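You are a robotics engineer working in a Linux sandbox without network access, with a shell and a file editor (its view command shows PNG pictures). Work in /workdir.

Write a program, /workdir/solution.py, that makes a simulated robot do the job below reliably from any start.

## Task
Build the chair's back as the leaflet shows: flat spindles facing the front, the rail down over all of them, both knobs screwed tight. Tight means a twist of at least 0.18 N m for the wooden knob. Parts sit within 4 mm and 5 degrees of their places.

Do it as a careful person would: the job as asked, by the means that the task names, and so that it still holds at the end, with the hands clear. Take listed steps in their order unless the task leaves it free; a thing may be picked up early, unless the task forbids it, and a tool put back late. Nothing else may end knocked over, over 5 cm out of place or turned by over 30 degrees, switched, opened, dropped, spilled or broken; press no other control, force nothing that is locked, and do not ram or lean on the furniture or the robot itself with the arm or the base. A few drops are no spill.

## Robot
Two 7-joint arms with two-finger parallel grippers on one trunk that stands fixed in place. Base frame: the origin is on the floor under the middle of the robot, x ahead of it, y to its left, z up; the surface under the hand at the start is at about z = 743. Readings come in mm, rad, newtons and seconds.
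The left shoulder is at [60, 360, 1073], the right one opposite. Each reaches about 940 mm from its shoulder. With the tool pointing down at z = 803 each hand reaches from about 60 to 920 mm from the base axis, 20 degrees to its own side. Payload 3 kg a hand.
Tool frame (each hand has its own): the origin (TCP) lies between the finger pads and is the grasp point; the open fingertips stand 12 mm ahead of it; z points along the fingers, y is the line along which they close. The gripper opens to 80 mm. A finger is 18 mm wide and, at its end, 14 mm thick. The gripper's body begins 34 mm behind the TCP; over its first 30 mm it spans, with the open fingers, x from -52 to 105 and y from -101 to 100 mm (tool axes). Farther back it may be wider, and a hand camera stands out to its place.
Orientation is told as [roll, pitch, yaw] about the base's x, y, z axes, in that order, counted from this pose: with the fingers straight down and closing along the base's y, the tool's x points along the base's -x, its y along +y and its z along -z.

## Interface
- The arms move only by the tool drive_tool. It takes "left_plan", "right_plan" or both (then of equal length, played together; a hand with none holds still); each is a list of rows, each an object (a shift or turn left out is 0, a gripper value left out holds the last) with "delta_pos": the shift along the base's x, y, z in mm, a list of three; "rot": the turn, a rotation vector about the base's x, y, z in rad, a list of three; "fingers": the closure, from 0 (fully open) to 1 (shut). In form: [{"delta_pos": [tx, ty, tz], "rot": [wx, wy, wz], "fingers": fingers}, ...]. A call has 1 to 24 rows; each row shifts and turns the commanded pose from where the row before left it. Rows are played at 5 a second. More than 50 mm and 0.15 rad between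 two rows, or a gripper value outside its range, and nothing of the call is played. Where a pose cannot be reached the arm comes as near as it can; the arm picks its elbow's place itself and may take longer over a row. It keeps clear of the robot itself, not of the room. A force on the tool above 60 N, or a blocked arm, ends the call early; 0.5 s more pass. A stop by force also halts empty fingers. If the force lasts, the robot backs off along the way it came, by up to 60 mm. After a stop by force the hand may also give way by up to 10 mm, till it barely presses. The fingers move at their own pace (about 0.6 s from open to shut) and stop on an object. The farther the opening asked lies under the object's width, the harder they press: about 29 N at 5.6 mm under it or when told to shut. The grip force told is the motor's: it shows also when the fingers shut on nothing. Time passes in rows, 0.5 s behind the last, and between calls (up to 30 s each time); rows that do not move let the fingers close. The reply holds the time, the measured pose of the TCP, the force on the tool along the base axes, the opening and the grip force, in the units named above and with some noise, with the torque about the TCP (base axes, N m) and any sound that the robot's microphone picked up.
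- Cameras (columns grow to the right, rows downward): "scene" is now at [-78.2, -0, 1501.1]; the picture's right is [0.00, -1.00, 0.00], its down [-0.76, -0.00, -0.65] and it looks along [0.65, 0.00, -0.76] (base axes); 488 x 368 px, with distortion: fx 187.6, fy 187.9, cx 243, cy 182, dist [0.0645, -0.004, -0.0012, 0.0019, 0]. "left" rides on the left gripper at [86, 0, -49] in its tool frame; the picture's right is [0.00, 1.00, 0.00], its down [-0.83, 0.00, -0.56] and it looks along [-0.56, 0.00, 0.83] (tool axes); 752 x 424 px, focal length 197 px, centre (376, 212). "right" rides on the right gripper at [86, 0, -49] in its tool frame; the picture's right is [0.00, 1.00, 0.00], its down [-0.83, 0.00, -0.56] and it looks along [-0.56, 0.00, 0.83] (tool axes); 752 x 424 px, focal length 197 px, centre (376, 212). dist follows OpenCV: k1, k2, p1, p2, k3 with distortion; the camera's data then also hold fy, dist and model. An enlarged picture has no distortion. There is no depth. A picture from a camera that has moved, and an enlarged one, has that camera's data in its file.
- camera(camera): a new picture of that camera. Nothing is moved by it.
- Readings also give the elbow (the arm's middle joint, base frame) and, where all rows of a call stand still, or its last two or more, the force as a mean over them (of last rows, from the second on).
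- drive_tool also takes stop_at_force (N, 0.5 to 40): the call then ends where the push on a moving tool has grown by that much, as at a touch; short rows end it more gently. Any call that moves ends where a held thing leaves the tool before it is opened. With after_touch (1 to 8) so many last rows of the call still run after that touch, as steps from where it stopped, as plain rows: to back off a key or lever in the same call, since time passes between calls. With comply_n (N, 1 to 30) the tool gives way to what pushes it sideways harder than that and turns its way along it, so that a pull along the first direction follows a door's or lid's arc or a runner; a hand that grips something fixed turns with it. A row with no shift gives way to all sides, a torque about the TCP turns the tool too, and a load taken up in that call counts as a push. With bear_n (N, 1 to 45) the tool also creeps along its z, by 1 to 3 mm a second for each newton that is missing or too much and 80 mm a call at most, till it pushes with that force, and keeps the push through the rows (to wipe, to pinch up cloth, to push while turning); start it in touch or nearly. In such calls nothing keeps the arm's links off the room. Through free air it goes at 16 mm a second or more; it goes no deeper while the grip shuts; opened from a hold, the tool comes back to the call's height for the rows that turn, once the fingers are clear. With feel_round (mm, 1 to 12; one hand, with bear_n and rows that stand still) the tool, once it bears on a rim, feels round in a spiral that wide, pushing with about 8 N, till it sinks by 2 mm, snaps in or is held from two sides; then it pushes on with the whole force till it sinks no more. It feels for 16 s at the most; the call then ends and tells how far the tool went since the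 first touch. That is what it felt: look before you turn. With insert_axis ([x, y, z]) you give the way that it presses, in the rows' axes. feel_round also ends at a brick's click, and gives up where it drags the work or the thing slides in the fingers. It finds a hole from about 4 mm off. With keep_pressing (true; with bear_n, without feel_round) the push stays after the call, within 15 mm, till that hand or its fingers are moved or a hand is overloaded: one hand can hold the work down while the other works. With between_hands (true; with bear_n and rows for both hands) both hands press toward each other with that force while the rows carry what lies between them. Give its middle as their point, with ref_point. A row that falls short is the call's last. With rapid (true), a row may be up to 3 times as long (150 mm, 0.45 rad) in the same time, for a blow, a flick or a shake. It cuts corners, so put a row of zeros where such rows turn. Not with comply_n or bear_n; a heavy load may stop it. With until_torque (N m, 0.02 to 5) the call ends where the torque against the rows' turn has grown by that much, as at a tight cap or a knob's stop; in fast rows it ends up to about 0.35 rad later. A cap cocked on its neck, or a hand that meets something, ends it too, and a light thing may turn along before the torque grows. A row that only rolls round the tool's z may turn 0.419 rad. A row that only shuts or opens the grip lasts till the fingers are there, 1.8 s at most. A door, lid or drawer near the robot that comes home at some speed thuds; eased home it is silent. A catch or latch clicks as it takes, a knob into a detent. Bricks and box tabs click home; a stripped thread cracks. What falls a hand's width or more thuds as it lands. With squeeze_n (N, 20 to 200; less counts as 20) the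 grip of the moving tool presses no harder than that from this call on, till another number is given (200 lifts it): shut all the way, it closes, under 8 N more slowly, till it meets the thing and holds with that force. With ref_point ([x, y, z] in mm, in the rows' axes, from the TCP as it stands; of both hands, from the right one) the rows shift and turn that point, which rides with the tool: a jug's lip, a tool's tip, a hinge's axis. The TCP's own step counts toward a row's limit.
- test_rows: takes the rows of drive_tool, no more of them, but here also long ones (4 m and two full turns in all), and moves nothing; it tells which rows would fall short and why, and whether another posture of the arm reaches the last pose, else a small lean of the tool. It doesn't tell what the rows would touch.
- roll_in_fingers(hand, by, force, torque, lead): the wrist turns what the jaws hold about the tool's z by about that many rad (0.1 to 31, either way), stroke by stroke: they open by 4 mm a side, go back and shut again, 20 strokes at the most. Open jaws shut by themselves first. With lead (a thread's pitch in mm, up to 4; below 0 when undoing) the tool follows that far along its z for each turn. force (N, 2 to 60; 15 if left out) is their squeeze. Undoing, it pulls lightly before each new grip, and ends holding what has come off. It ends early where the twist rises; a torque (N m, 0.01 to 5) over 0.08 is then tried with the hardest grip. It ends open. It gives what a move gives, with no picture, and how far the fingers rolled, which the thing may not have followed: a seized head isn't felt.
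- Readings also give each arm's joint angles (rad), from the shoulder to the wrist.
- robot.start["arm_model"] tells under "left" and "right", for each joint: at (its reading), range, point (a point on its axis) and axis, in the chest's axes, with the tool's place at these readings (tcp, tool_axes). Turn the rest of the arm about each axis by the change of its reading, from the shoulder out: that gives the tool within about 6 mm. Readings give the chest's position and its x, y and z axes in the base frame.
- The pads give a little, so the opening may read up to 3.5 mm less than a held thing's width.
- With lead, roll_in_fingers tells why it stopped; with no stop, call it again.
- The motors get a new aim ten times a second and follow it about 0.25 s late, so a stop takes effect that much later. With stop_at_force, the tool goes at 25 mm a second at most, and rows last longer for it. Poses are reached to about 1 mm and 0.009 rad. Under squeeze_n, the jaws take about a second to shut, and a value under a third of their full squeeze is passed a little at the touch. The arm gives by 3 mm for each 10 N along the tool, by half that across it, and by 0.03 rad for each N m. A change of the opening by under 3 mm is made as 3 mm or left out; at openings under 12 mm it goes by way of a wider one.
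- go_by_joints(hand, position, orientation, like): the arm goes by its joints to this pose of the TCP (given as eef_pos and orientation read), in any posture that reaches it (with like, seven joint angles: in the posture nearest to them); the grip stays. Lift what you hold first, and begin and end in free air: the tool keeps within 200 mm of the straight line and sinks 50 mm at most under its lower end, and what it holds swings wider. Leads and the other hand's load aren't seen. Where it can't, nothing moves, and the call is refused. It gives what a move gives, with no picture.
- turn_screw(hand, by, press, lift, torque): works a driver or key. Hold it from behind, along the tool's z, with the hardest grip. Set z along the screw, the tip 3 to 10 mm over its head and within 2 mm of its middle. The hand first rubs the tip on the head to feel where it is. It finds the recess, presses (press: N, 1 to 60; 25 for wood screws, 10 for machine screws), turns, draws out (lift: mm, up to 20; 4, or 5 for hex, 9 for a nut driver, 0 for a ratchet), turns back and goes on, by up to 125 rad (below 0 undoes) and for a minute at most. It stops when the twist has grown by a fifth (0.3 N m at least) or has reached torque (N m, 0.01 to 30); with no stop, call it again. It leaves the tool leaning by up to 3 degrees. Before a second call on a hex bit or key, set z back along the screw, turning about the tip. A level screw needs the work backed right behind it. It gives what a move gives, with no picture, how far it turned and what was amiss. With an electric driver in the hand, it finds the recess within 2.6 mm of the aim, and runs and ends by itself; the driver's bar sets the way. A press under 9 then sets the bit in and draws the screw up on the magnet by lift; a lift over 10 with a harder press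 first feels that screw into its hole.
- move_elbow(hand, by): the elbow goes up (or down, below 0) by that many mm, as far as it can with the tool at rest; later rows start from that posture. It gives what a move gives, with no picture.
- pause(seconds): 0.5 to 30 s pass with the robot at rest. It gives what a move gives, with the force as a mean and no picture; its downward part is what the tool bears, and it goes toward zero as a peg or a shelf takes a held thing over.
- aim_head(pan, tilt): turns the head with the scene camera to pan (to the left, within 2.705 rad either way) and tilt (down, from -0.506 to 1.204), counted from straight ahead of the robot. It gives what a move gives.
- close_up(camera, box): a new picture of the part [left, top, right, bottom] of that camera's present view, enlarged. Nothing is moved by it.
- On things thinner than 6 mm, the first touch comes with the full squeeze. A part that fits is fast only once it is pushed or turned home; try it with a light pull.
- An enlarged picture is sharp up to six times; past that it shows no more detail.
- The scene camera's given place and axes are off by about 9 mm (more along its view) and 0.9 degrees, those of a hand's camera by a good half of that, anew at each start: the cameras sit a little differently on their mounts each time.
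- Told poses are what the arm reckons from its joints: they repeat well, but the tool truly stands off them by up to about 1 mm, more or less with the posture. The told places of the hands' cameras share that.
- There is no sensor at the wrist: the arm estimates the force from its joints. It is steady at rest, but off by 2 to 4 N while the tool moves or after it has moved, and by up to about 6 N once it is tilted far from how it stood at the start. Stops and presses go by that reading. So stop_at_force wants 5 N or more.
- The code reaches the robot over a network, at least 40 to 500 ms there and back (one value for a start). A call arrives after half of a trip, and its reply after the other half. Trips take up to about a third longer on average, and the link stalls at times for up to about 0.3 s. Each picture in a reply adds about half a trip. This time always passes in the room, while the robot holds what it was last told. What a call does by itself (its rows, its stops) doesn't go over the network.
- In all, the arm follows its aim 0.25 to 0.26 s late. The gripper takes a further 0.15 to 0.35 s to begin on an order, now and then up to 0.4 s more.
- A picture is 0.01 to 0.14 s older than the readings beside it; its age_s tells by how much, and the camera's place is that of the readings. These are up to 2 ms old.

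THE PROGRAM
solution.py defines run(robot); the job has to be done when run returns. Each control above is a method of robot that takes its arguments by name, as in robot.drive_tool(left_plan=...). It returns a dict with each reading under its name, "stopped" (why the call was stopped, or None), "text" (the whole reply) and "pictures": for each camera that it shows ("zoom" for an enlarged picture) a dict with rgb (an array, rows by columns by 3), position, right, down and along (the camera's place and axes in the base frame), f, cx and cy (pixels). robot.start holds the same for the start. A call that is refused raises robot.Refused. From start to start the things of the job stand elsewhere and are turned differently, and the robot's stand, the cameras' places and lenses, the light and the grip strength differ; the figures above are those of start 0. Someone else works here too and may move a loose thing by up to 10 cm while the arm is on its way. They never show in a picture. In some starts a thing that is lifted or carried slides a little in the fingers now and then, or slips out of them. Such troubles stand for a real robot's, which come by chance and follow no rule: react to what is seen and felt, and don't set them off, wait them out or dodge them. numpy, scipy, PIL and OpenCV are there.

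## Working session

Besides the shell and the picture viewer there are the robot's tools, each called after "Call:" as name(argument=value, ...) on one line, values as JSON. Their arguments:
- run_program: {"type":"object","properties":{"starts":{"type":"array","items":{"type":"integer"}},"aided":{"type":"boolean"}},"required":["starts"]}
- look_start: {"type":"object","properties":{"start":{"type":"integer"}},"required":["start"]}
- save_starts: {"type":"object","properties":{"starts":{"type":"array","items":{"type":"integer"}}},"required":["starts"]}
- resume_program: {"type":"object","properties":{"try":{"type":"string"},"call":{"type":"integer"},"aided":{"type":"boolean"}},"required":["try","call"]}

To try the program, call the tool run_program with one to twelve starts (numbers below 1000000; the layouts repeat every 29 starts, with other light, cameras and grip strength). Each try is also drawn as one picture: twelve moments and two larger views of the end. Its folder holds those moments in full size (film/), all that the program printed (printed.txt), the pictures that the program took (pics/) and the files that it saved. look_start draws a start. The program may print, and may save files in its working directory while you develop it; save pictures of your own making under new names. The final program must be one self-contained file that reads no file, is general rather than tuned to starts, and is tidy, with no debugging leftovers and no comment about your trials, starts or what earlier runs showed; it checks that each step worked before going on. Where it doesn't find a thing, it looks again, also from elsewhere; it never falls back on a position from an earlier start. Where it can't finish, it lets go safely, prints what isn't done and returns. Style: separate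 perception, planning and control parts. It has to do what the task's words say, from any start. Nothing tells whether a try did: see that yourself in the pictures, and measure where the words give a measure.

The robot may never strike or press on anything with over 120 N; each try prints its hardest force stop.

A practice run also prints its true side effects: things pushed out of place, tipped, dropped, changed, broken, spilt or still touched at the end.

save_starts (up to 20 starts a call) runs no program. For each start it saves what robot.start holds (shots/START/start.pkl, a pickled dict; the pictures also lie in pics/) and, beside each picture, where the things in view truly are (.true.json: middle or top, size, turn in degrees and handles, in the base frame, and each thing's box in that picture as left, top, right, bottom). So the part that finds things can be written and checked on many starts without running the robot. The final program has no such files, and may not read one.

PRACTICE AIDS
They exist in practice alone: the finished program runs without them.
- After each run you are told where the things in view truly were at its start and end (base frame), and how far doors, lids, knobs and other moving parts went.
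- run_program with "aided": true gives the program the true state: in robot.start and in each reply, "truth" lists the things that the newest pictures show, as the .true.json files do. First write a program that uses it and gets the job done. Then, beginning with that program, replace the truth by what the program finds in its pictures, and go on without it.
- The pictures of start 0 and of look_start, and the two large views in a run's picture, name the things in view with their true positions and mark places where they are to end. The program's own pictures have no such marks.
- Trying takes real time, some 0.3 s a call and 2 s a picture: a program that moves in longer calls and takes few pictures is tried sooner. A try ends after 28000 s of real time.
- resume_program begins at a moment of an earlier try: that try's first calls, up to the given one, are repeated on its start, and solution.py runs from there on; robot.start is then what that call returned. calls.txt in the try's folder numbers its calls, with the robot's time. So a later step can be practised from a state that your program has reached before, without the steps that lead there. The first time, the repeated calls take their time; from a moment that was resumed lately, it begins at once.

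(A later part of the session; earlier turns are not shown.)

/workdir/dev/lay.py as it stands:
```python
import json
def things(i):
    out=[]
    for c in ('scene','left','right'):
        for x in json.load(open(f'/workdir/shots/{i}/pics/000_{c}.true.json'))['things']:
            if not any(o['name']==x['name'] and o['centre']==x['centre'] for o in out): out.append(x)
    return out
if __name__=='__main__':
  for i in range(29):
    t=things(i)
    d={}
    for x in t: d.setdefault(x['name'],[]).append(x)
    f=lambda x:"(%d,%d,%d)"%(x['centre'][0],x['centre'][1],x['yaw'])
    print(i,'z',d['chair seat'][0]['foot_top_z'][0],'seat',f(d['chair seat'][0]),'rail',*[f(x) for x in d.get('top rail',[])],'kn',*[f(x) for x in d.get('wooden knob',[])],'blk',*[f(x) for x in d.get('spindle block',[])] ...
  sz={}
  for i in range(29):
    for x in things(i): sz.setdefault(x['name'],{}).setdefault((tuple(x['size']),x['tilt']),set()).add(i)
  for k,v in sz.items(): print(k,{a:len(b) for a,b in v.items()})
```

View /workdir/view/m2.png

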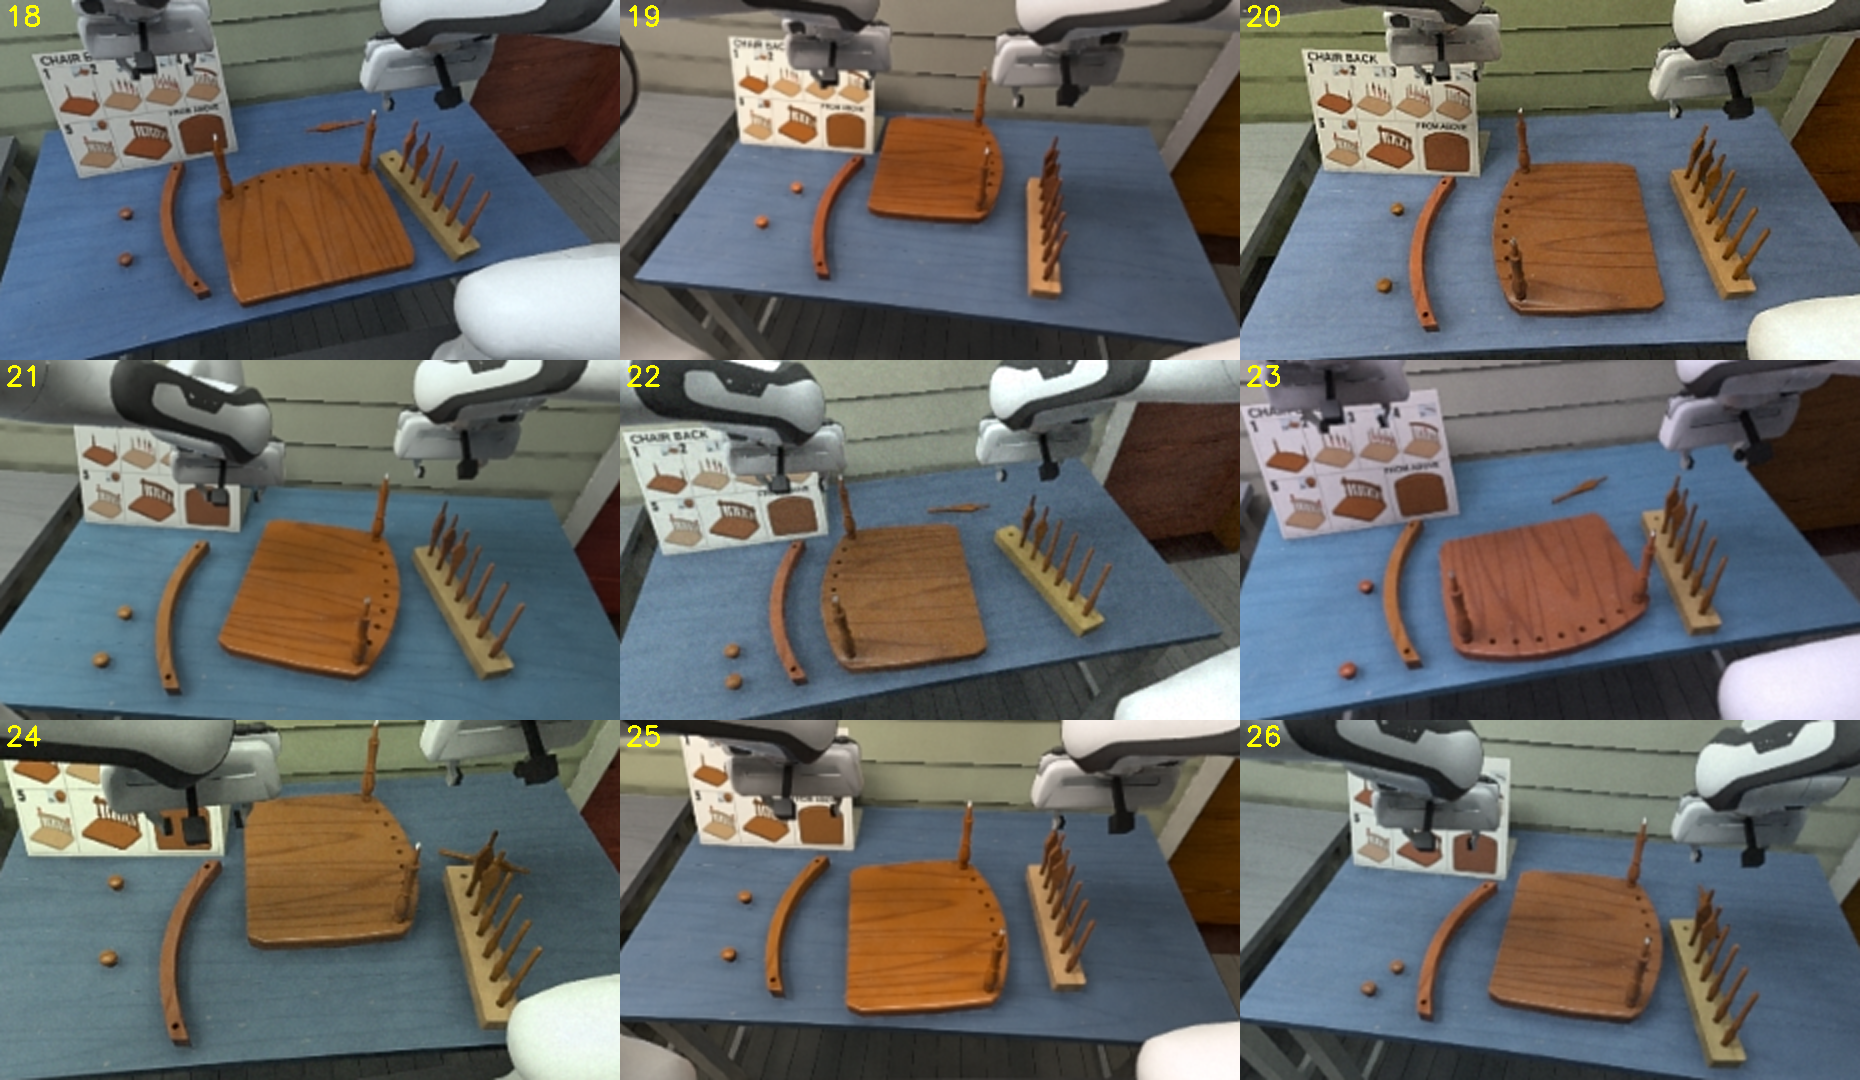

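```bash
cd /workdir && cat > dev/xlib.py <<'E'
import numpy as np, cv2, pickle, json, time
from scipy.spatial.transform import Rotation as Rot
R0=np.diag([-1.,1,-1])
def tool_R(o): return Rot.from_euler('xyz',o).as_matrix()@R0
def rpy(R): return Rot.from_matrix(R@R0.T).as_euler('xyz')
def Rz(a): return Rot.from_rotvec([0,0,a]).as_matrix()
def Ry(a): return Rot.from_rotvec([0,a,0]).as_matrix()
def Rx(a): return Rot.from_rotvec([a,0,0]).as_matrix()
class X:
    def __init__(s,robot):
        s.r=robot; s.last=robot.start
    def pose(s,h): return np.array(s.last[h+'_eef_pos'],float), tool_R(s.last[h+'_orientation'])
    def upd(s,o):
        if 'left_eef_pos' in o: s.last=o
        return o
    def move(s,h,p=None,R=None,f=None,step=45,astep=0.14,show=False,**kw):
        p0,Ra=s.pose(h)
        p=p0 if p is None else np.array(p,float); R=Ra if R is None else R
        rv=Rot.from_matrix(R@Ra.T).as_rotvec()
        n=int(max(1,np.ceil(np.linalg.norm(p-p0)/step),np.ceil(np.linalg.norm(rv)/astep)))
        row={'delta_pos':((p-p0)/n).tolist(),'rot':(rv/n).tolist()}
        if f is not None: row['fingers']=f
        while n>0:
            k=min(n,24); n-=k
            o=s.upd(s.r.drive_tool(**{h+'_plan':[row]*k},**kw))
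            if o['stopped']: print('STOP',o['stopped']); break
        p1,R1=s.pose(h)
        print(h,'move err',(p1-p).round(1),Rot.from_matrix(R1@R.T).as_rotvec().round(4),'F',o[h+'_wrist_force'],'open',o[h+'_opening'],'t',o['clock'],'pics',list(o.get('pictures',{})))
        if show: print(o['text'])
        return o
    def shot(s,cam,name,box=None):
        o=s.r.camera(camera=cam) if box is None else s.r.close_up(camera=cam,box=[int(b) for b in box])
        p=list(o['pictures'].values())[0]
        cv2.imwrite(name+'.png',p['rgb'][...,::-1])
        pickle.dump({'pic':p,'reply':{k:v for k,v in o.items() if k!='pictures'},'last':{k:v for k,v in s.last.items() if k!='pictures'}},open(name+'.pkl','wb'))
        return p,o
def proj(p,P):
    d=np.asarray(P,float)-p['position']
    z=d@p['along']
    return np.stack([p['cx']+p['f']*(d@p['right'])/z,p['cy']+p.get('fy',p['f'])*(d@p['down'])/z],-1)
E
cat > dev/e1.py <<'E'
def run(robot):
    x=X(robot)
    print(robot.start.get('truth'))
    p,o=x.shot('scene','leaf0',[105,90,215,165])
    print(o['text'], {k:(v if k!='rgb' else v.shape) for k,v in p.items()})
    x.move('left',[620,435,1000],Ry(-0.6)@R0,show=True)
    p,o=x.shot('left','leaf1')
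    print(o['text'])
    c=proj(p,[[800,645,743],[800,225,743],[900,645,1008],[900,225,1008]])
    print(c)
    x.move('left',[640,435,930],Ry(-0.6)@Rz(0)@R0)
    p,o=x.shot('left','leaf2')
    for i,(a,b) in enumerate([(200,100),(370,100),(200,200),(370,200)]):
        p,o=x.shot('left',f'leafz{i}',[a,b,a+190,b+120])
    print(o['text'], {k:(v if k!='rgb' else v.shape) for k,v in p.items()})
    p,o=x.shot('left','leafz4',[300,150,350,200])
    print({k:(v if k!='rgb' else v.shape) for k,v in p.items()})
    p,o=x.shot('left','leafz5',[0,0,752,424])
    print({k:(v if k!='rgb' else v.shape) for k,v in p.items()})
    p,o=x.shot('left','leafz6',[200,60,560,330])
    print({k:(v if k!='rgb' else v.shape) for k,v in p.items()})
E
cat dev/xlib.py dev/e1.py > solution.py
```

```text
(no output)
```

Call:
run_program(starts=[0], aided=true)

```text
start 0: the program ran to its end; ended at 4 s after 12 calls; force stops 0; side effects: none; picture: runs/003_start0/film.png
truly, at the start (base frame, mm): chair seat middle [500.0, -1.0, 860.0], turned 5.0 degrees; round spindle middle [462.0, -317.0, 847.0], turned -77.0 degrees; flat spindle middle [649.0, -274.0, 847.0], turned -101.0 degrees; round spindle middle [509.0, -306.0, 847.0], turned -77.0 degrees; flat spindle middle [696.0, -264.0, 847.0], turned -77.0 degrees; round spindle middle [555.0, -296.0, 847.0], turned -77.0 degrees; flat spindle middle [743.0, -253.0, 847.0], turned -53.0 degrees; round spindle middle [602.0, -285.0, 847.0], turned -77.0 degrees; top rail middle [503.0, 271.0, 761.0], turned 2.0 degrees; wooden knob middle [389.0, 404.0, 757.0], turned 12.0 degrees; wooden knob middle [613.0, 407.0, 757.0], turned -67.0 degrees; spindle block middle [602.0, -285.0, 760.0], turned 13.0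 degrees; leaflet middle [844.0, 435.0, 876.0], turned -90.0 degrees
truly, at the end (base frame, mm): chair seat middle [500.0, -1.0, 860.0], turned 5.0 degrees; round spindle middle [462.0, -317.0, 847.0], turned -77.0 degrees; flat spindle middle [649.0, -274.0, 847.0], turned -101.0 degrees; round spindle middle [509.0, -306.0, 847.0], turned -77.0 degrees; flat spindle middle [696.0, -264.0, 847.0], turned -77.0 degrees; round spindle middle [555.0, -296.0, 847.0], turned -77.0 degrees; flat spindle middle [743.0, -253.0, 847.0], turned -53.0 degrees; round spindle middle [602.0, -285.0, 847.0], turned -77.0 degrees; top rail middle [503.0, 271.0, 761.0], turned 2.0 degrees; wooden knob middle [389.0, 404.0, 757.0], turned 12.0 degrees; wooden knob middle [613.0, 407.0, 757.0], turned -67.0 degrees; leaflet middle [844.0, 435.0, 876.0], turned -90.0 degrees; spindle block middle [602.0, -285.0, 760.0], turned 13.0 degrees
8 times; it has an f, cx and cy of its own {'position': array([-7.8200e+01,  1.0000e-01,  1.5011e+03]), 'right': array([ 1.e-04, -1.e+00,  0.e+00]), 'down': array([-7.606e-01, -1.000e-04, -6.493e-01]), 'along': array([ 0.6493,  0.    , -0.7606]), 'f': 859.4, 'cx': 614.4, 'cy': 430.4, 'age_s': 0.049, 'rgb': (372, 488, 3)}
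left move err [0.  0.6 0.6] [-0.    -0.004 -0.002] F [0.2, -1.2, 1.2] open 80.0 t 2.0 pics []
clock: 2.0
left_eef_pos: [620.0, 435.6, 1000.6]
left_orientation: [0.0, -0.604, -0.002]
left_wrist_force: [0.2, -1.2, 1.2]
left_torque: [0.1, -0.02, 0.08]
left_opening: 80.0
left_finger_force: 0.0
left_joint angles: [0.028, 0.017, -0.086, 2.473, 0.623, 0.059, -0.668]
left_elbow: [148.0, 364.9, 1386.9]
right_eef_pos: [626.6, -234.8, 1091.0]
right_orientation: [0.0, 0.0, 0.002]
right_wrist_force: [-1.4, -1.0, 0.6]
right_torque: [0.1, -0.02, -0.03]
right_opening: 80.0
right_finger_force: 0.1
right_joint angles: [0.136, 0.084, 0.084, 1.911, -0.007, 1.147, 0.222]
right_elbow: [167.0, -337.9, 1380.9]
left joints allow a turn about the tool's z of: [2.967, -2.618]
chest position: [-0.1, 0.0, 1073.1]
chest axes: [[1.0, 0.0001, 0.0001], [-0.0001, 1.0, 0.0], [-0.0001, 0.0, 1.0]]
head pan, tilt: [0.0, 0.864]
taken
[[494.09370829 138.27570457]
 [257.05321923 138.37302253]
 [495.29357472 299.08988802]
 [255.85087104 298.97376287]]
left move err [ 0.2 -0.4 -0.8] [-0.    -0.001 -0.002] F [0.8, -2.7, 0.2] open 80.0 t 3.3 pics []
3.53 times; it has an f, cx and cy of its own {'position': array([541.8, 435. , 921.2]), 'right': array([ 9.e-04,  1.e+00, -4.e-04]), 'down': array([3.662e-01, 1.000e-04, 9.305e-01]), 'along': array([ 0.9305, -0.001 , -0.3662]), 'f': 697.5, 'cx': 61.5, 'cy': 42.4, 'age_s': 0.052, 'rgb': (424, 752, 3)}
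{'position': array([541.7, 435. , 921.3]), 'right': array([ 9.e-04,  1.e+00, -4.e-04]), 'down': array([0.3662, 0.    , 0.9305]), 'along': array([ 0.9305, -0.001 , -0.3662]), 'f': 1674.1, 'cx': 808.5, 'cy': 525.8, 'age_s': 0.039, 'rgb': (424, 752, 3)}
{'position': array([541.7, 435. , 921.2]), 'right': array([ 9.e-04,  1.e+00, -4.e-04]), 'down': array([0.3663, 0.    , 0.9305]), 'along': array([ 0.9305, -0.001 , -0.3663]), 'f': 197.4, 'cx': 376.0, 'cy': 212.0, 'age_s': 0.036, 'rgb': (424, 752, 3)}
{'position': array([541.7, 435. , 921.3]), 'right': array([ 9.e-04,  1.e+00, -4.e-04]), 'down': array([0.3662, 0.    , 0.9305]), 'along': array([ 0.9305, -0.001 , -0.3662]), 'f': 310.0, 'cx': 369.7, 'cy': 238.7, 'age_s': 0.056, 'rgb': (424, 752, 3)}
```

```bash
cd /workdir; ls -R runs/003_start0 | head -70; cat runs/003_start0/calls.txt | cut -c1-200; head -c 1500 runs/003_start0/printed.txt; python3 -c "
import cv2,numpy as np
d='runs/003_start0/'
a=[cv2.imread(d+f'leafz{i}.png') for i in range(4)]
cv2.imwrite('view/leaf.png',np.vstack([np.hstack(a[:2]),np.hstack(a[2:])])[::-1,::-1])
"
```

```text
runs/003_start0:
calls.txt
film
film.png
leaf0.pkl
leaf0.png
leaf1.pkl
leaf1.png
leaf2.pkl
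leaf2.png
leafz0.pkl
leafz0.png
leafz1.pkl
leafz1.png
leafz2.pkl
leafz2.png
leafz3.pkl
leafz3.png
leafz4.pkl
leafz4.png
leafz5.pkl
leafz5.png
leafz6.pkl
leafz6.png
pics
printed.txt
solution.py

runs/003_start0/film:
00_0s.png
01_0s.png
02_0s.png
03_0s.png
04_0s.png
05_0s.png
06_4s.png
07_4s.png
08_4s.png
09_4s.png
10_4s.png
11_4s.png

runs/003_start0/pics:
000_left.json
000_left.png
000_right.json
000_right.png
000_scene.json
000_scene.png
001_zoom.json
001_zoom.png
003_left.json
003_left.png
005_left.json
005_left.png
006_zoom.json
006_zoom.png
007_zoom.json
007_zoom.png
008_zoom.json
008_zoom.png
009_zoom.json
009_zoom.png
010_zoom.json
010_zoom.png
011_zoom.json
011_zoom.png
012_zoom.json
012_zoom.png
1 0.1 s close_up
2 2.0 s drive_tool
3 2.1 s camera
4 3.3 s drive_tool
5 3.4 s camera
6 3.5 s close_up
7 3.6 s close_up
8 3.8 s close_up
9 3.9 s close_up
10 4.0 s close_up
11 4.1 s close_up
12 4.2 s close_up
[{'name': 'chair seat', 'centre': [500.0, -1.0, 860.0], 'size': [424.0, 359.0, 233.0], 'yaw': 5.0, 'tilt': 0, 'foot_top_z': [743.0, 976.0]}, {'name': 'round spindle', 'centre': [462.0, -317.0, 847.0], 'size': [19.0, 19.0, 189.0], 'yaw': -77.0, 'tilt': 0, 'foot_top_z': [753.0, 942.0]}, {'name': 'flat spindle', 'centre': [649.0, -274.0, 847.0], 'size': [32.0, 12.0, 189.0], 'yaw': -101.0, 'tilt': 0, 'foot_top_z': [753.0, 942.0]}, {'name': 'round spindle', 'centre': [509.0, -306.0, 847.0], 'size': [19.0, 19.0, 189.0], 'yaw': -77.0, 'tilt': 0, 'foot_top_z': [753.0, 942.0]}, {'name': 'flat spindle', 'centre': [696.0, -264.0, 847.0], 'size': [32.0, 12.0, 189.0], 'yaw': -77.0, 'tilt': 0, 'foot_top_z': [753.0, 942.0]}, {'name': 'round spindle', 'centre': [555.0, -296.0, 847.0], 'size': [19.0, 19.0, 189.0], 'yaw': -77.0, 'tilt': 0, 'foot_top_z': [753.0, 942.0]}, {'name': 'flat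 spindle', 'centre': [743.0, -253.0, 847.0], 'size': [32.0, 12.0, 189.0], 'yaw': -53.0, 'tilt': 0, 'foot_top_z': [753.0, 942.0]}, {'name': 'round spindle', 'centre': [602.0, -285.0, 847.0], 'size': [19.0, 19.0, 189.0], 'yaw': -77.0, 'tilt': 0, 'foot_top_z': [753.0, 942.0]}, {'name': 'top rail', 'centre': [503.0, 271.0, 761.0], 'size': [400.0, 80.0, 36.0], 'yaw': 2.0, 'tilt': 0, 'foot_top_z': [743.0, 779.0]}, {'name': 'wooden knob', 'centre': [389.0, 404.0, 757.0], 'size': [31.0, 31.0, 28.0], 'yaw': 12.0, 'tilt': 0, 'foot_top_z': [743.0, 771.0]}, {'name': 'wooden knob', 'centre': [613.0, 407.0, 757.0], 'size': [31.
```

View /workdir/view/leaf.png

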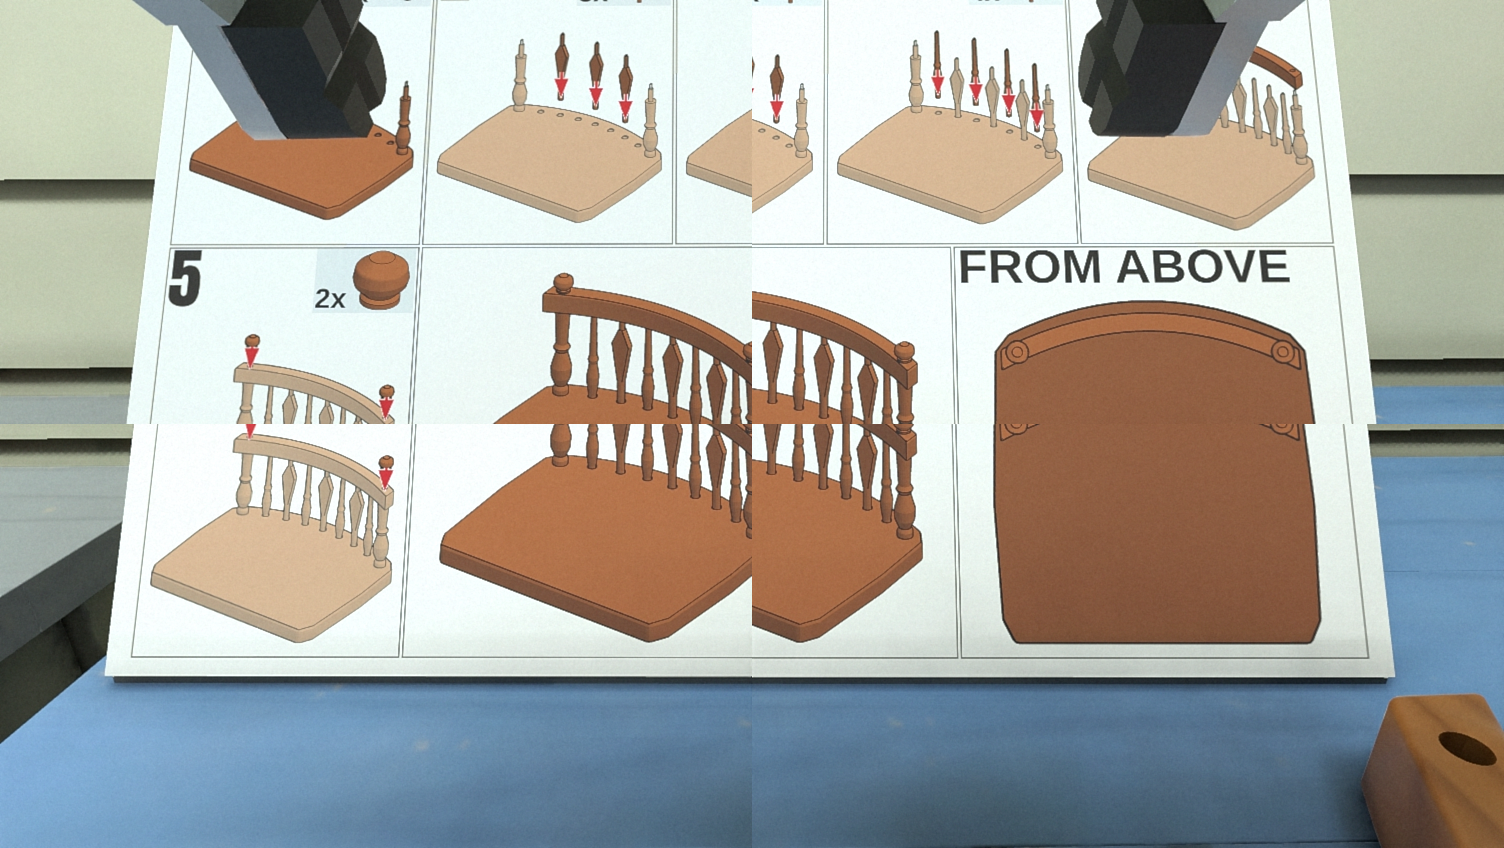

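```bash
cd /workdir && cat >> dev/xlib.py <<'E'
CAM_P=np.array([86.,0,-49]); CAM_A=np.array([-0.5613,0,0.8276])
def look_pose(target,R,dist):
    return np.array(target,float)-R@(CAM_P+CAM_A*dist)
def zoom_at(x,h,P,name,k=4):
    p,R=x.pose(h)
    cam={'position':p+R@CAM_P,'right':R[:,1],'along':R@CAM_A,'down':R@np.array([-0.8276,0,-0.5613]),'f':197.4,'cx':376,'cy':212}
    c=proj(cam,P); w,hh=376/k,212/k
    c=np.clip(c,[w,hh],[752-w,424-hh])
    return x.shot(h,name,[c[0]-w,c[1]-hh,c[0]+w,c[1]+hh])
E
cat > dev/e2.py <<'E'
def run(robot):
    x=X(robot)
    x.move('left',[640,435,1020],Ry(-0.6)@R0)
    zoom_at(x,'left',[800,435,900],'leaf',2.2)
    # knob
    R=R0
    x.move('left',look_pose([613,407,757],R,200),R); zoom_at(x,'left',[613,407,757],'knob_a',6)
    R=Ry(-0.45)@R0
    x.move('left',look_pose([613,407,757],R,200),R); zoom_at(x,'left',[613,407,757],'knob_b',6)
    # rail from above
    R=Rz(-1.57)@Ry(0.596)@R0
    x.move('left',[520,350,1050],R0)
    x.move('left',look_pose([503,271,779],R,380),R); zoom_at(x,'left',[503,271,779],'rail_a',3.2)
    x.move('left',look_pose([490,130,779],R,380),R); zoom_at(x,'left',[490,130,779],'seat_a',3.2); x.shot('left','seat_full')
    zoom_at(x,'left',[500,0,779],'seat_b',1.8)
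    R=Rz(-1.57)@R0
    x.move('left',[480,330,950],R); x.shot('left','posts_full')
    zoom_at(x,'left',[665,125,870],'post_a',2.2);zoom_at(x,'left',[665,125,960],'post_b',6); zoom_at(x,'left',[486,160,775],'hole_a',6)
    x.move('left',[480,400,1050],R)
    # spindles from the side
    R=Rz(-1.57+0.227)@Ry(-0.7)@R0
    x.move('right',[560,-100,1100],R)
    x.move('right',look_pose([602,-285,860],R,260),R); x.shot('right','sp_full')
    zoom_at(x,'right',[602,-285,860],'sp_a',2.8)
    zoom_at(x,'right',[670,-270,910],'sp_b',6)
    zoom_at(x,'right',[670,-270,810],'sp_c',6)
    zoom_at(x,'right',[555,-296,910],'sp_d',6)
    zoom_at(x,'right',[555,-296,810],'sp_e',6)
E
cat dev/xlib.py dev/e2.py > solution.py
```

```text
(no output)
```

Call:
run_program(starts=[0], aided=true)

```text
start 0: the program ran to its end; ended at 25 s after 27 calls; force stops 0; side effects: none; picture: runs/004_start0/film.png
truly, at the start (base frame, mm): chair seat middle [500.0, -1.0, 860.0], turned 5.0 degrees; round spindle middle [462.0, -317.0, 847.0], turned -77.0 degrees; flat spindle middle [649.0, -274.0, 847.0], turned -101.0 degrees; round spindle middle [509.0, -306.0, 847.0], turned -77.0 degrees; flat spindle middle [696.0, -264.0, 847.0], turned -77.0 degrees; round spindle middle [555.0, -296.0, 847.0], turned -77.0 degrees; flat spindle middle [743.0, -253.0, 847.0], turned -53.0 degrees; round spindle middle [602.0, -285.0, 847.0], turned -77.0 degrees; top rail middle [503.0, 271.0, 761.0], turned 2.0 degrees; wooden knob middle [389.0, 404.0, 757.0], turned 12.0 degrees; wooden knob middle [613.0, 407.0, 757.0], turned -67.0 degrees; spindle block middle [602.0, -285.0, 760.0], turned 13.0 degrees; leaflet middle [844.0, 435.0, 876.0], turned -90.0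 degrees
truly, at the end (base frame, mm): chair seat middle [500.0, -1.0, 860.0], turned 5.0 degrees; round spindle middle [462.0, -317.0, 847.0], turned -77.0 degrees; flat spindle middle [649.0, -274.0, 847.0], turned -101.0 degrees; round spindle middle [509.0, -306.0, 847.0], turned -77.0 degrees; flat spindle middle [696.0, -264.0, 847.0], turned -77.0 degrees; round spindle middle [555.0, -296.0, 847.0], turned -77.0 degrees; flat spindle middle [743.0, -253.0, 847.0], turned -53.0 degrees; round spindle middle [602.0, -285.0, 847.0], turned -77.0 degrees; top rail middle [503.0, 271.0, 761.0], turned 2.0 degrees; wooden knob middle [389.0, 404.0, 757.0], turned 12.0 degrees; wooden knob middle [613.0, 407.0, 757.0], turned -67.0 degrees; spindle block middle [602.0, -285.0, 760.0], turned 13.0 degrees; leaflet middle [844.0, 435.0, 876.0], turned -90.0 degrees
left move err [ 0.  -1.4 -0.1] [ 0.    -0.     0.002] F [-0.6, -0.1, 1.7] open 80.0 t 2.6 pics []
left move err [ 0.3  1.6 -0.2] [-0.    -0.002 -0.004] F [-1.0, -1.0, 1.1] open 80.0 t 5.0 pics []
left move err [-0.7  0.   0.3] [ 0.0036 -0.002   0.0007] F [0.5, -1.0, 0.7] open 80.0 t 6.6 pics []
left move err [-0.3 -0.4 -0.8] [-0.002  0.     0.   ] F [0.3, 0.2, -1.0] open 80.0 t 8.5 pics []
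left move err [-0.3  0.5 -0.5] [0.004  0.0033 0.0033] F [3.3, -1.2, 1.5] open 80.0 t 11.5 pics []
left move err [ 0.4 -0.7  0.2] [ 0.003 -0.    -0.003] F [4.2, 1.7, -0.5] open 80.0 t 13.0 pics []
left move err [ 0.2 -0.6  0.7] [0.    0.    0.004] F [-0.7, -0.8, 0.7] open 80.0 t 16.1 pics []
left move err [-0.7  0.5 -0.5] [-0.002 -0.004  0.003] F [-0.9, -1.0, -0.3] open 80.0 t 17.9 pics []
right move err [-0.2 -0.8 -0.4] [-0.0016 -0.0019 -0.0047] F [0.3, -0.2, -1.3] open 80.0 t 22.5 pics []
right move err [-0.5  0.2  0.3] [0.0019 0.0005 0.005 ] F [-0.7, 0.7, -0.3] open 80.0 t 23.9 pics []
```

```bash
cd /workdir && cat > dev/grid.py <<'E'
import sys,cv2,numpy as np
# grid.py out cols flip scale files...
out,cols,flip,sc=sys.argv[1],int(sys.argv[2]),int(sys.argv[3]),float(sys.argv[4])
a=[]
for f in sys.argv[5:]:
    im=cv2.imread(f)
    if flip: im=np.ascontiguousarray(im[::-1,::-1])
    if a: im=cv2.resize(im,a[0].shape[1::-1],interpolation=cv2.INTER_AREA)
    else: im=cv2.resize(im,None,fx=sc,fy=sc,interpolation=cv2.INTER_AREA)
    cv2.putText(im,f.split('/')[-1][:-4],(4,14),0,0.5,(0,255,255),1)
    a.append(im)
while len(a)%cols: a.append(a[0]*0)
cv2.imwrite('/workdir/view/'+out+'.png',np.vstack([np.hstack(a[i:i+cols]) for i in range(0,len(a),cols)]))
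E
cd runs/004_start0; python3 ../../dev/grid.py a 2 1 1 leaf.png knob_a.png knob_b.png rail_a.png seat_a.png seat_b.png; python3 ../../dev/grid.py b 2 1 1 post_a.png post_b.png hole_a.png sp_a.png sp_b.png sp_d.png sp_c.png sp_e.png
```

```text
(no output)
```

View /workdir/view/a.png

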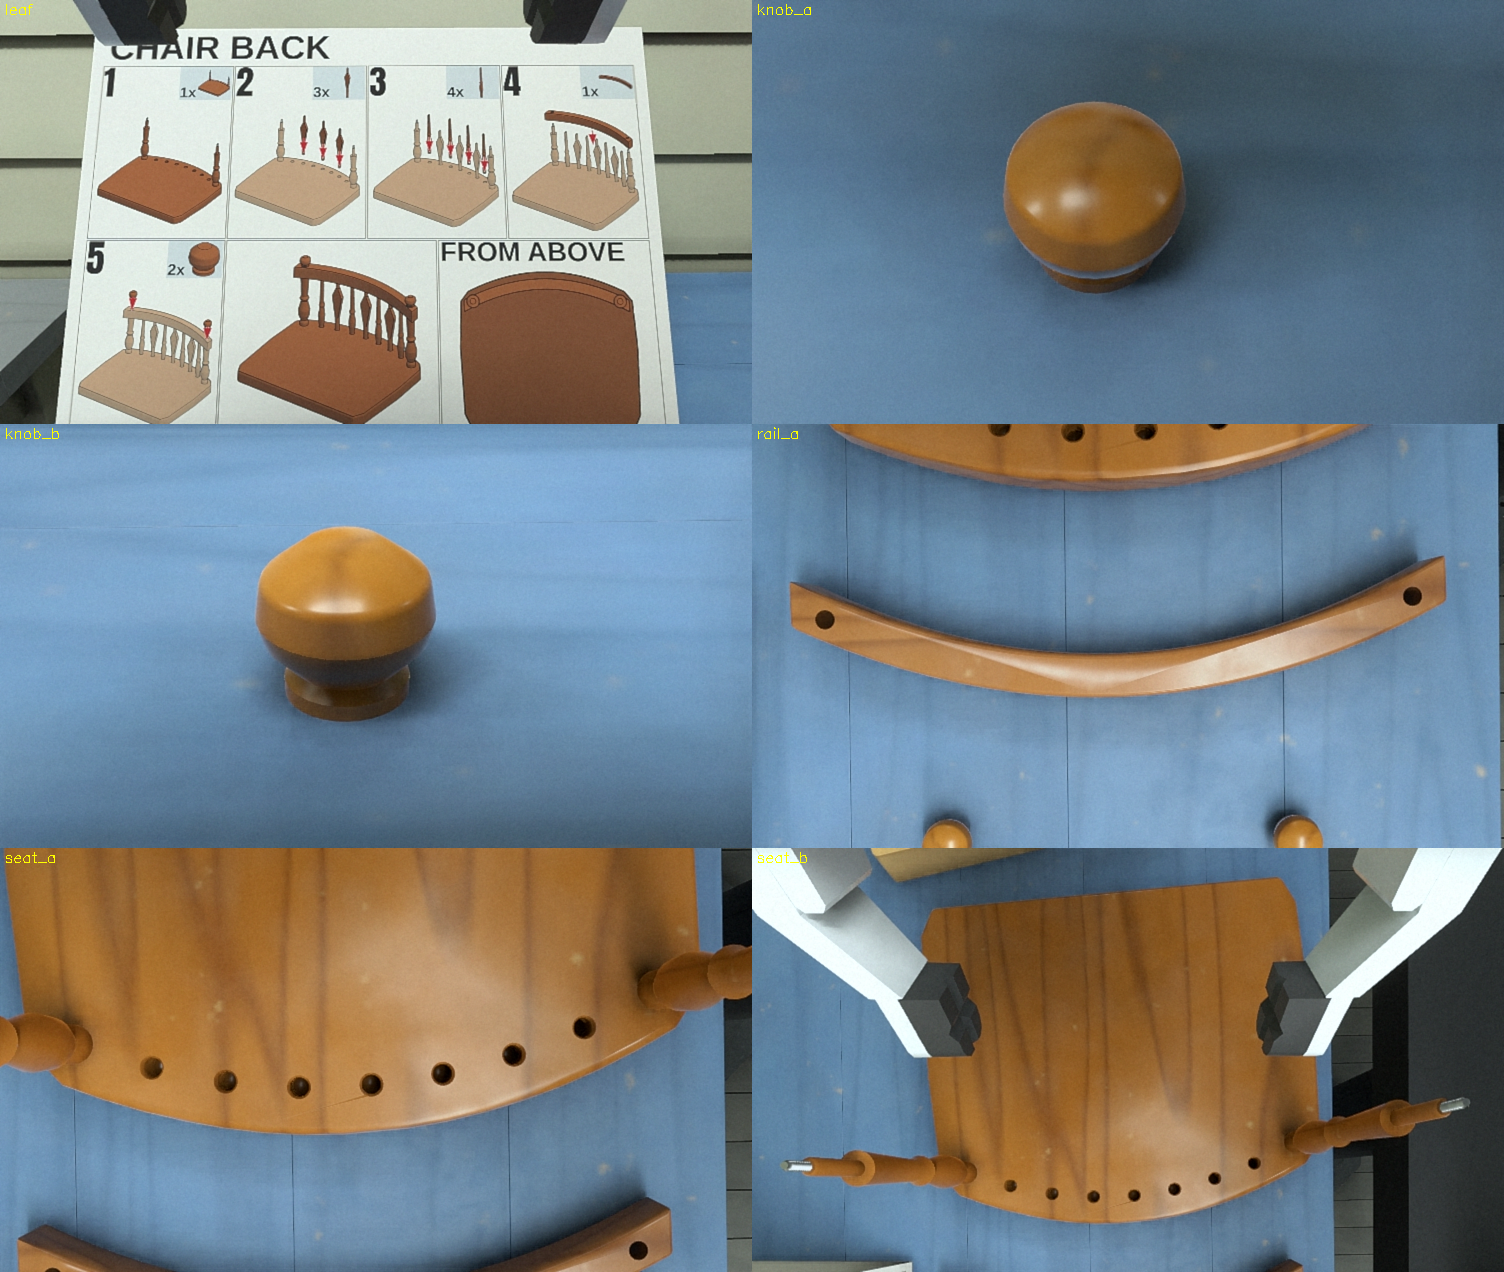

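View /workdir/view/b.png

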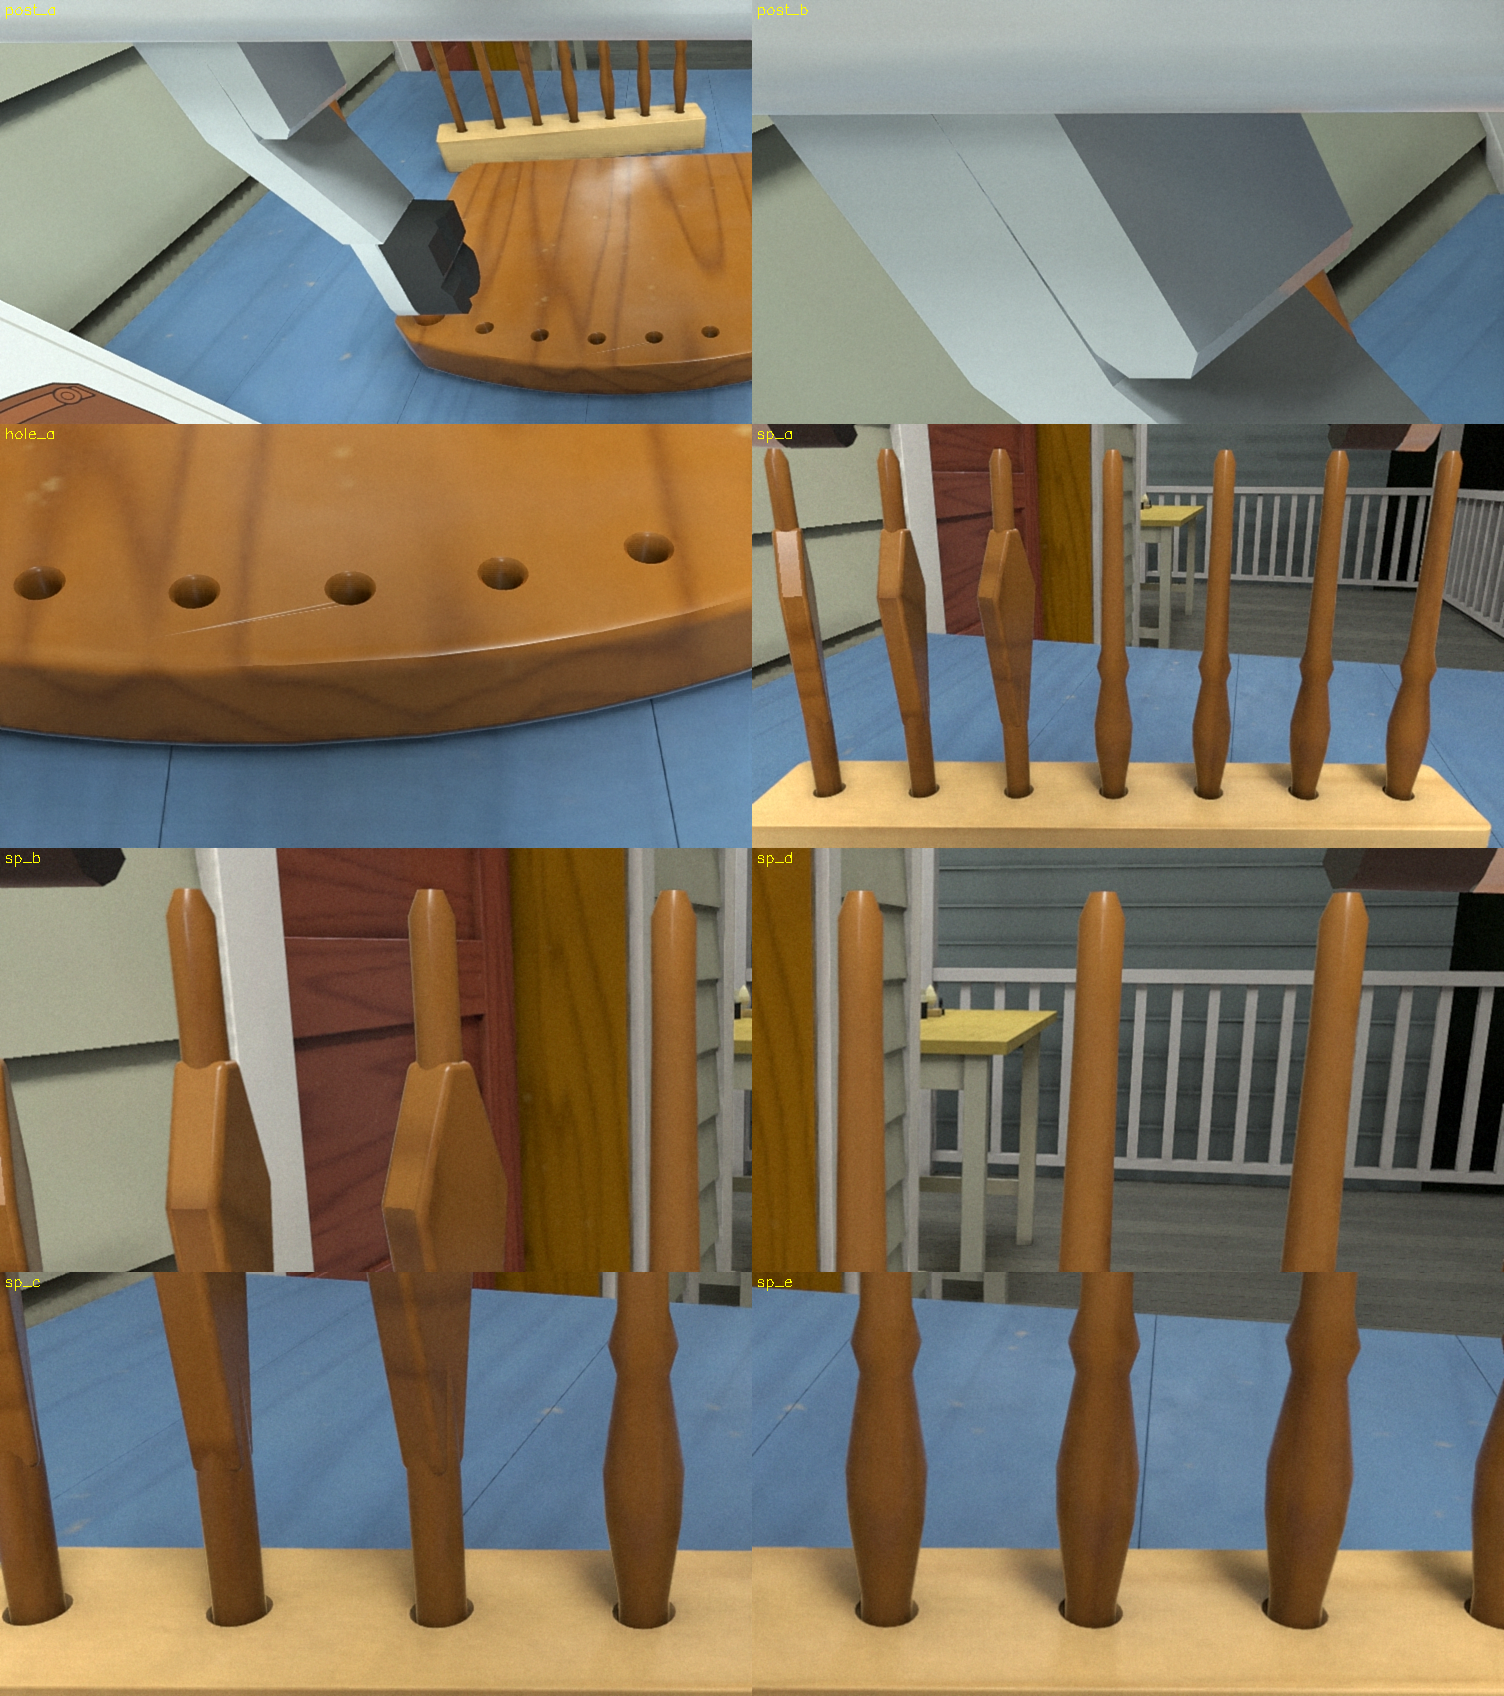

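```bash
cd /workdir && cat > dev/c1.py <<'E'
import sys; sys.path.insert(0,'dev')
from xlib import *
from lay import things
np.set_printoptions(suppress=True,precision=2,linewidth=200)
for i in range(29):
    s=pickle.load(open(f'shots/{i}/start.pkl','rb'))
    o=[]
    for h in ('left','right'):
        p=s['pictures'][h]; R=tool_R(s[h+'_orientation']); t=np.array(s[h+'_eef_pos'])
        o+=[(R.T@(p['position']-t)).round(0),(R.T@p['along'])[0].round(2),p['f']]
    sc=s['pictures']['scene']
    seat=[x for x in things(i) if x['name']=='chair seat'][0]
    c=np.array(seat['centre'][:2]); Rr=Rz(np.radians(seat['yaw']))[:2,:2]
    P=c+np.array([[-180,112],[0,160],[180,112]])@Rr.T
    print(i,*o,p['rgb'].shape[:2],'sc',sc['position'].round(0),sc['f'],'L',np.linalg.norm(P-[60,360],axis=1).round(0),'R',np.linalg.norm(P-[60,-360],axis=1).round(0),s['chest position'][2], s['left_eef_pos'][2],s['right_eef_pos'][2])
E
python3 dev/c1.py
```

```text
0 [ 85.   1. -49.] -0.56 197.4 [ 86.  -1. -49.] -0.56 197.4 (424, 752) sc [ -78.   -0. 1501.] 187.6 L [365. 471. 653.] R [520. 671. 780.] 1073.1 1064.9 1091.1
1 [ 85.   1. -49.] -0.56 197.4 [ 86.  -1. -49.] -0.56 197.4 (424, 752) sc [ -66.    3. 1503.] 232.2 L [730. 840. 896.] R [827. 770. 661.] 1072.9 1112.4 1039.8
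2 [ 86.   1. -49.] -0.56 197.4 [ 86.  -1. -49.] -0.56 197.4 (424, 752) sc [ -86.   -4. 1491.] 245.9 L [360. 462. 643.] R [459. 588. 677.] 1073.0 1093.8 1026.9
3 [ 86.   0. -49.] -0.56 197.4 [ 86.  -1. -49.] -0.56 197.4 (424, 752) sc [ -79.    4. 1501.] 221.6 L [337. 440. 621.] R [521. 668. 773.] 1072.9 1077.7 1074.5
4 [ 86.   1. -49.] -0.56 197.4 [ 86.  -1. -49.] -0.56 197.4 (424, 752) sc [ -79.   -6. 1500.] 196.0 L [581. 705. 781.] R [719. 642. 521.] 1073.0 1019.6 1109.9
5 [ 85.   1. -49.] -0.56 197.4 [ 86.  -1. -49.] -0.56 197.4 (424, 752) sc [ -74.  -21. 1512.] 238.0 L [533. 668. 853.] R [536. 697. 817.] 1073.0 1107.5 1051.8
6 [ 86.   1. -49.] -0.56 197.4 [ 86.  -1. -49.] -0.56 197.4 (424, 752) sc [ -78.    9. 1502.] 240.1 L [780. 662. 502.] R [795. 612. 490.] 1072.9 1063.3 1104.0
7 [ 86.   1. -49.] -0.56 197.4 [ 86.  -1. -49.] -0.56 197.4 (424, 752) sc [ -74.    0. 1507.] 214.8 L [646. 766. 837.] R [859. 812. 712.] 1073.1 1063.8 1051.2
8 [ 85.   0. -49.] -0.56 197.4 [ 86.  -1. -48.] -0.56 197.4 (424, 752) sc [ -76.   -1. 1504.] 209.6 L [607. 740. 824.] R [772. 723. 625.] 1073.1 1112.3 1114.7
9 [ 86.   1. -49.] -0.56 197.4 [ 86.  -1. -49.] -0.56 197.4 (424, 752) sc [ -82.   24. 1500.] 204.1 L [712. 582. 416.] R [777. 602. 511.] 1073.0 1058.6 1062.7
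10 [ 86.   0. -49.] -0.56 197.4 [ 86.  -1. -49.] -0.56 197.4 (424, 752) sc [ -73.    7. 1509.] 217.0 L [830. 704. 538.] R [786. 603. 485.] 1073.0 1126.0 1117.9
11 [ 86.   1. -49.] -0.56 197.4 [ 86.  -1. -49.] -0.56 197.4 (424, 752) sc [ -81.  -21. 1501.] 212.3 L [659. 789. 869.] R [673. 612. 510.] 1073.0 1048.3 1077.5
12 [ 86.   0. -49.] -0.56 197.4 [ 86.  -1. -49.] -0.56 197.4 (424, 752) sc [ -81.    0. 1498.] 180.7 L [641. 460. 352.] R [310. 394. 572.] 1073.1 1043.6 1082.8
13 [ 85.   1. -49.] -0.56 197.4 [ 86.  -1. -49.] -0.56 197.4 (424, 752) sc [ -79.    6. 1501.] 197.0 L [557. 685. 768.] R [755. 688. 575.] 1073.0 1014.3 1083.3
14 [ 85.   1. -49.] -0.56 197.4 [ 86.  -1. -49.] -0.56 197.4 (424, 752) sc [ -79.   -6. 1501.] 234.4 L [563. 709. 810.] R [701. 653. 561.] 1073.1 1051.1 1067.3
15 [ 85.   1. -49.] -0.56 197.4 [ 86.  -1. -49.] -0.56 197.4 (424, 752) sc [ -74.  -10. 1508.] 188.7 L [720. 840. 907.] R [800. 751. 652.] 1072.9 1123.5 1094.0
16 [ 86.   0. -49.] -0.56 197.4 [ 85.  -1. -47.] -0.56 197.4 (424, 752) sc [ -79.   -9. 1501.] 204.7 L [562. 658. 834.] R [523. 704. 852.] 1073.1 1024.0 1038.2
17 [ 86.   0. -49.] -0.56 197.4 [ 86.  -1. -49.] -0.56 197.4 (424, 752) sc [ -76.   -2. 1504.] 206.1 L [632. 762. 843.] R [764. 713. 614.] 1073.0 1045.6 1063.5
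18 [ 85.   0. -49.] -0.56 197.4 [ 86.  -1. -49.] -0.56 197.4 (424, 752) sc [ -81.  -16. 1500.] 187.6 L [590. 742. 848.] R [647. 605. 523.] 1073.0 1119.9 1101.7
19 [ 86.   1. -49.] -0.56 197.4 [ 86.  -1. -49.] -0.56 197.4 (424, 752) sc [ -76.    1. 1504.] 188.4 L [1003.  872.  699.] R [891. 706. 560.] 1073.1 1093.4 1124.9
20 [ 86.   0. -49.] -0.56 197.4 [ 86.  -1. -49.] -0.56 197.4 (424, 752) sc [ -79.   -8. 1501.] 198.0 L [424. 534. 715.] R [456. 599. 703.] 1072.9 1072.6 1077.9
21 [ 85.   1. -49.] -0.56 197.4 [ 86.  -1. -49.] -0.56 197.4 (424, 752) sc [ -76.    2. 1504.] 213.5 L [834. 708. 541.] R [683. 503. 402.] 1073.2 1020.7 1063.2
22 [ 86.   0. -49.] -0.56 197.4 [ 86.  -1. -49.] -0.56 197.4 (424, 752) sc [ -77.   -9. 1504.] 200.0 L [397. 526. 711.] R [554. 704. 809.] 1072.9 1058.7 1061.9
23 [ 86.   1. -49.] -0.56 197.4 [ 86.  -1. -49.] -0.56 197.4 (424, 752) sc [ -78.  -20. 1504.] 220.0 L [775. 593. 477.] R [374. 382. 532.] 1073.0 1126.8 1082.8
24 [ 86.   1. -49.] -0.56 197.4 [ 86.  -1. -49.] -0.56 197.4 (424, 752) sc [ -83.  -13. 1496.] 236.2 L [993. 894. 745.] R [737. 552. 383.] 1072.9 1080.7 1096.7
25 [ 85.   0. -49.] -0.56 197.4 [ 86.  -1. -49.] -0.56 197.4 (424, 752) sc [ -81.   -1. 1498.] 205.3 L [788. 701. 569.] R [673. 487. 346.] 1072.9 1082.7 1085.6
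26 [ 86.   0. -49.] -0.56 197.4 [ 87.  -1. -48.] -0.56 197.4 (424, 752) sc [ -76.    3. 1505.] 214.1 L [901. 787. 629.] R [722. 536. 398.] 1073.1 1048.9 1023.0
27 [ 86.   0. -49.] -0.56 197.4 [ 86.  -1. -48.] -0.56 197.4 (424, 752) sc [ -80.  -17. 1501.] 195.2 L [949. 853. 708.] R [732. 547. 381.] 1072.9 1011.6 1111.5
28 [ 86.   1. -49.] -0.56 197.4 [ 86.  -1. -49.] -0.56 197.4 (424, 752) sc [ -76.    9. 1504.] 174.8 L [579. 689. 753.] R [841. 770. 649.] 1073.0 1101.5 1064.1
```

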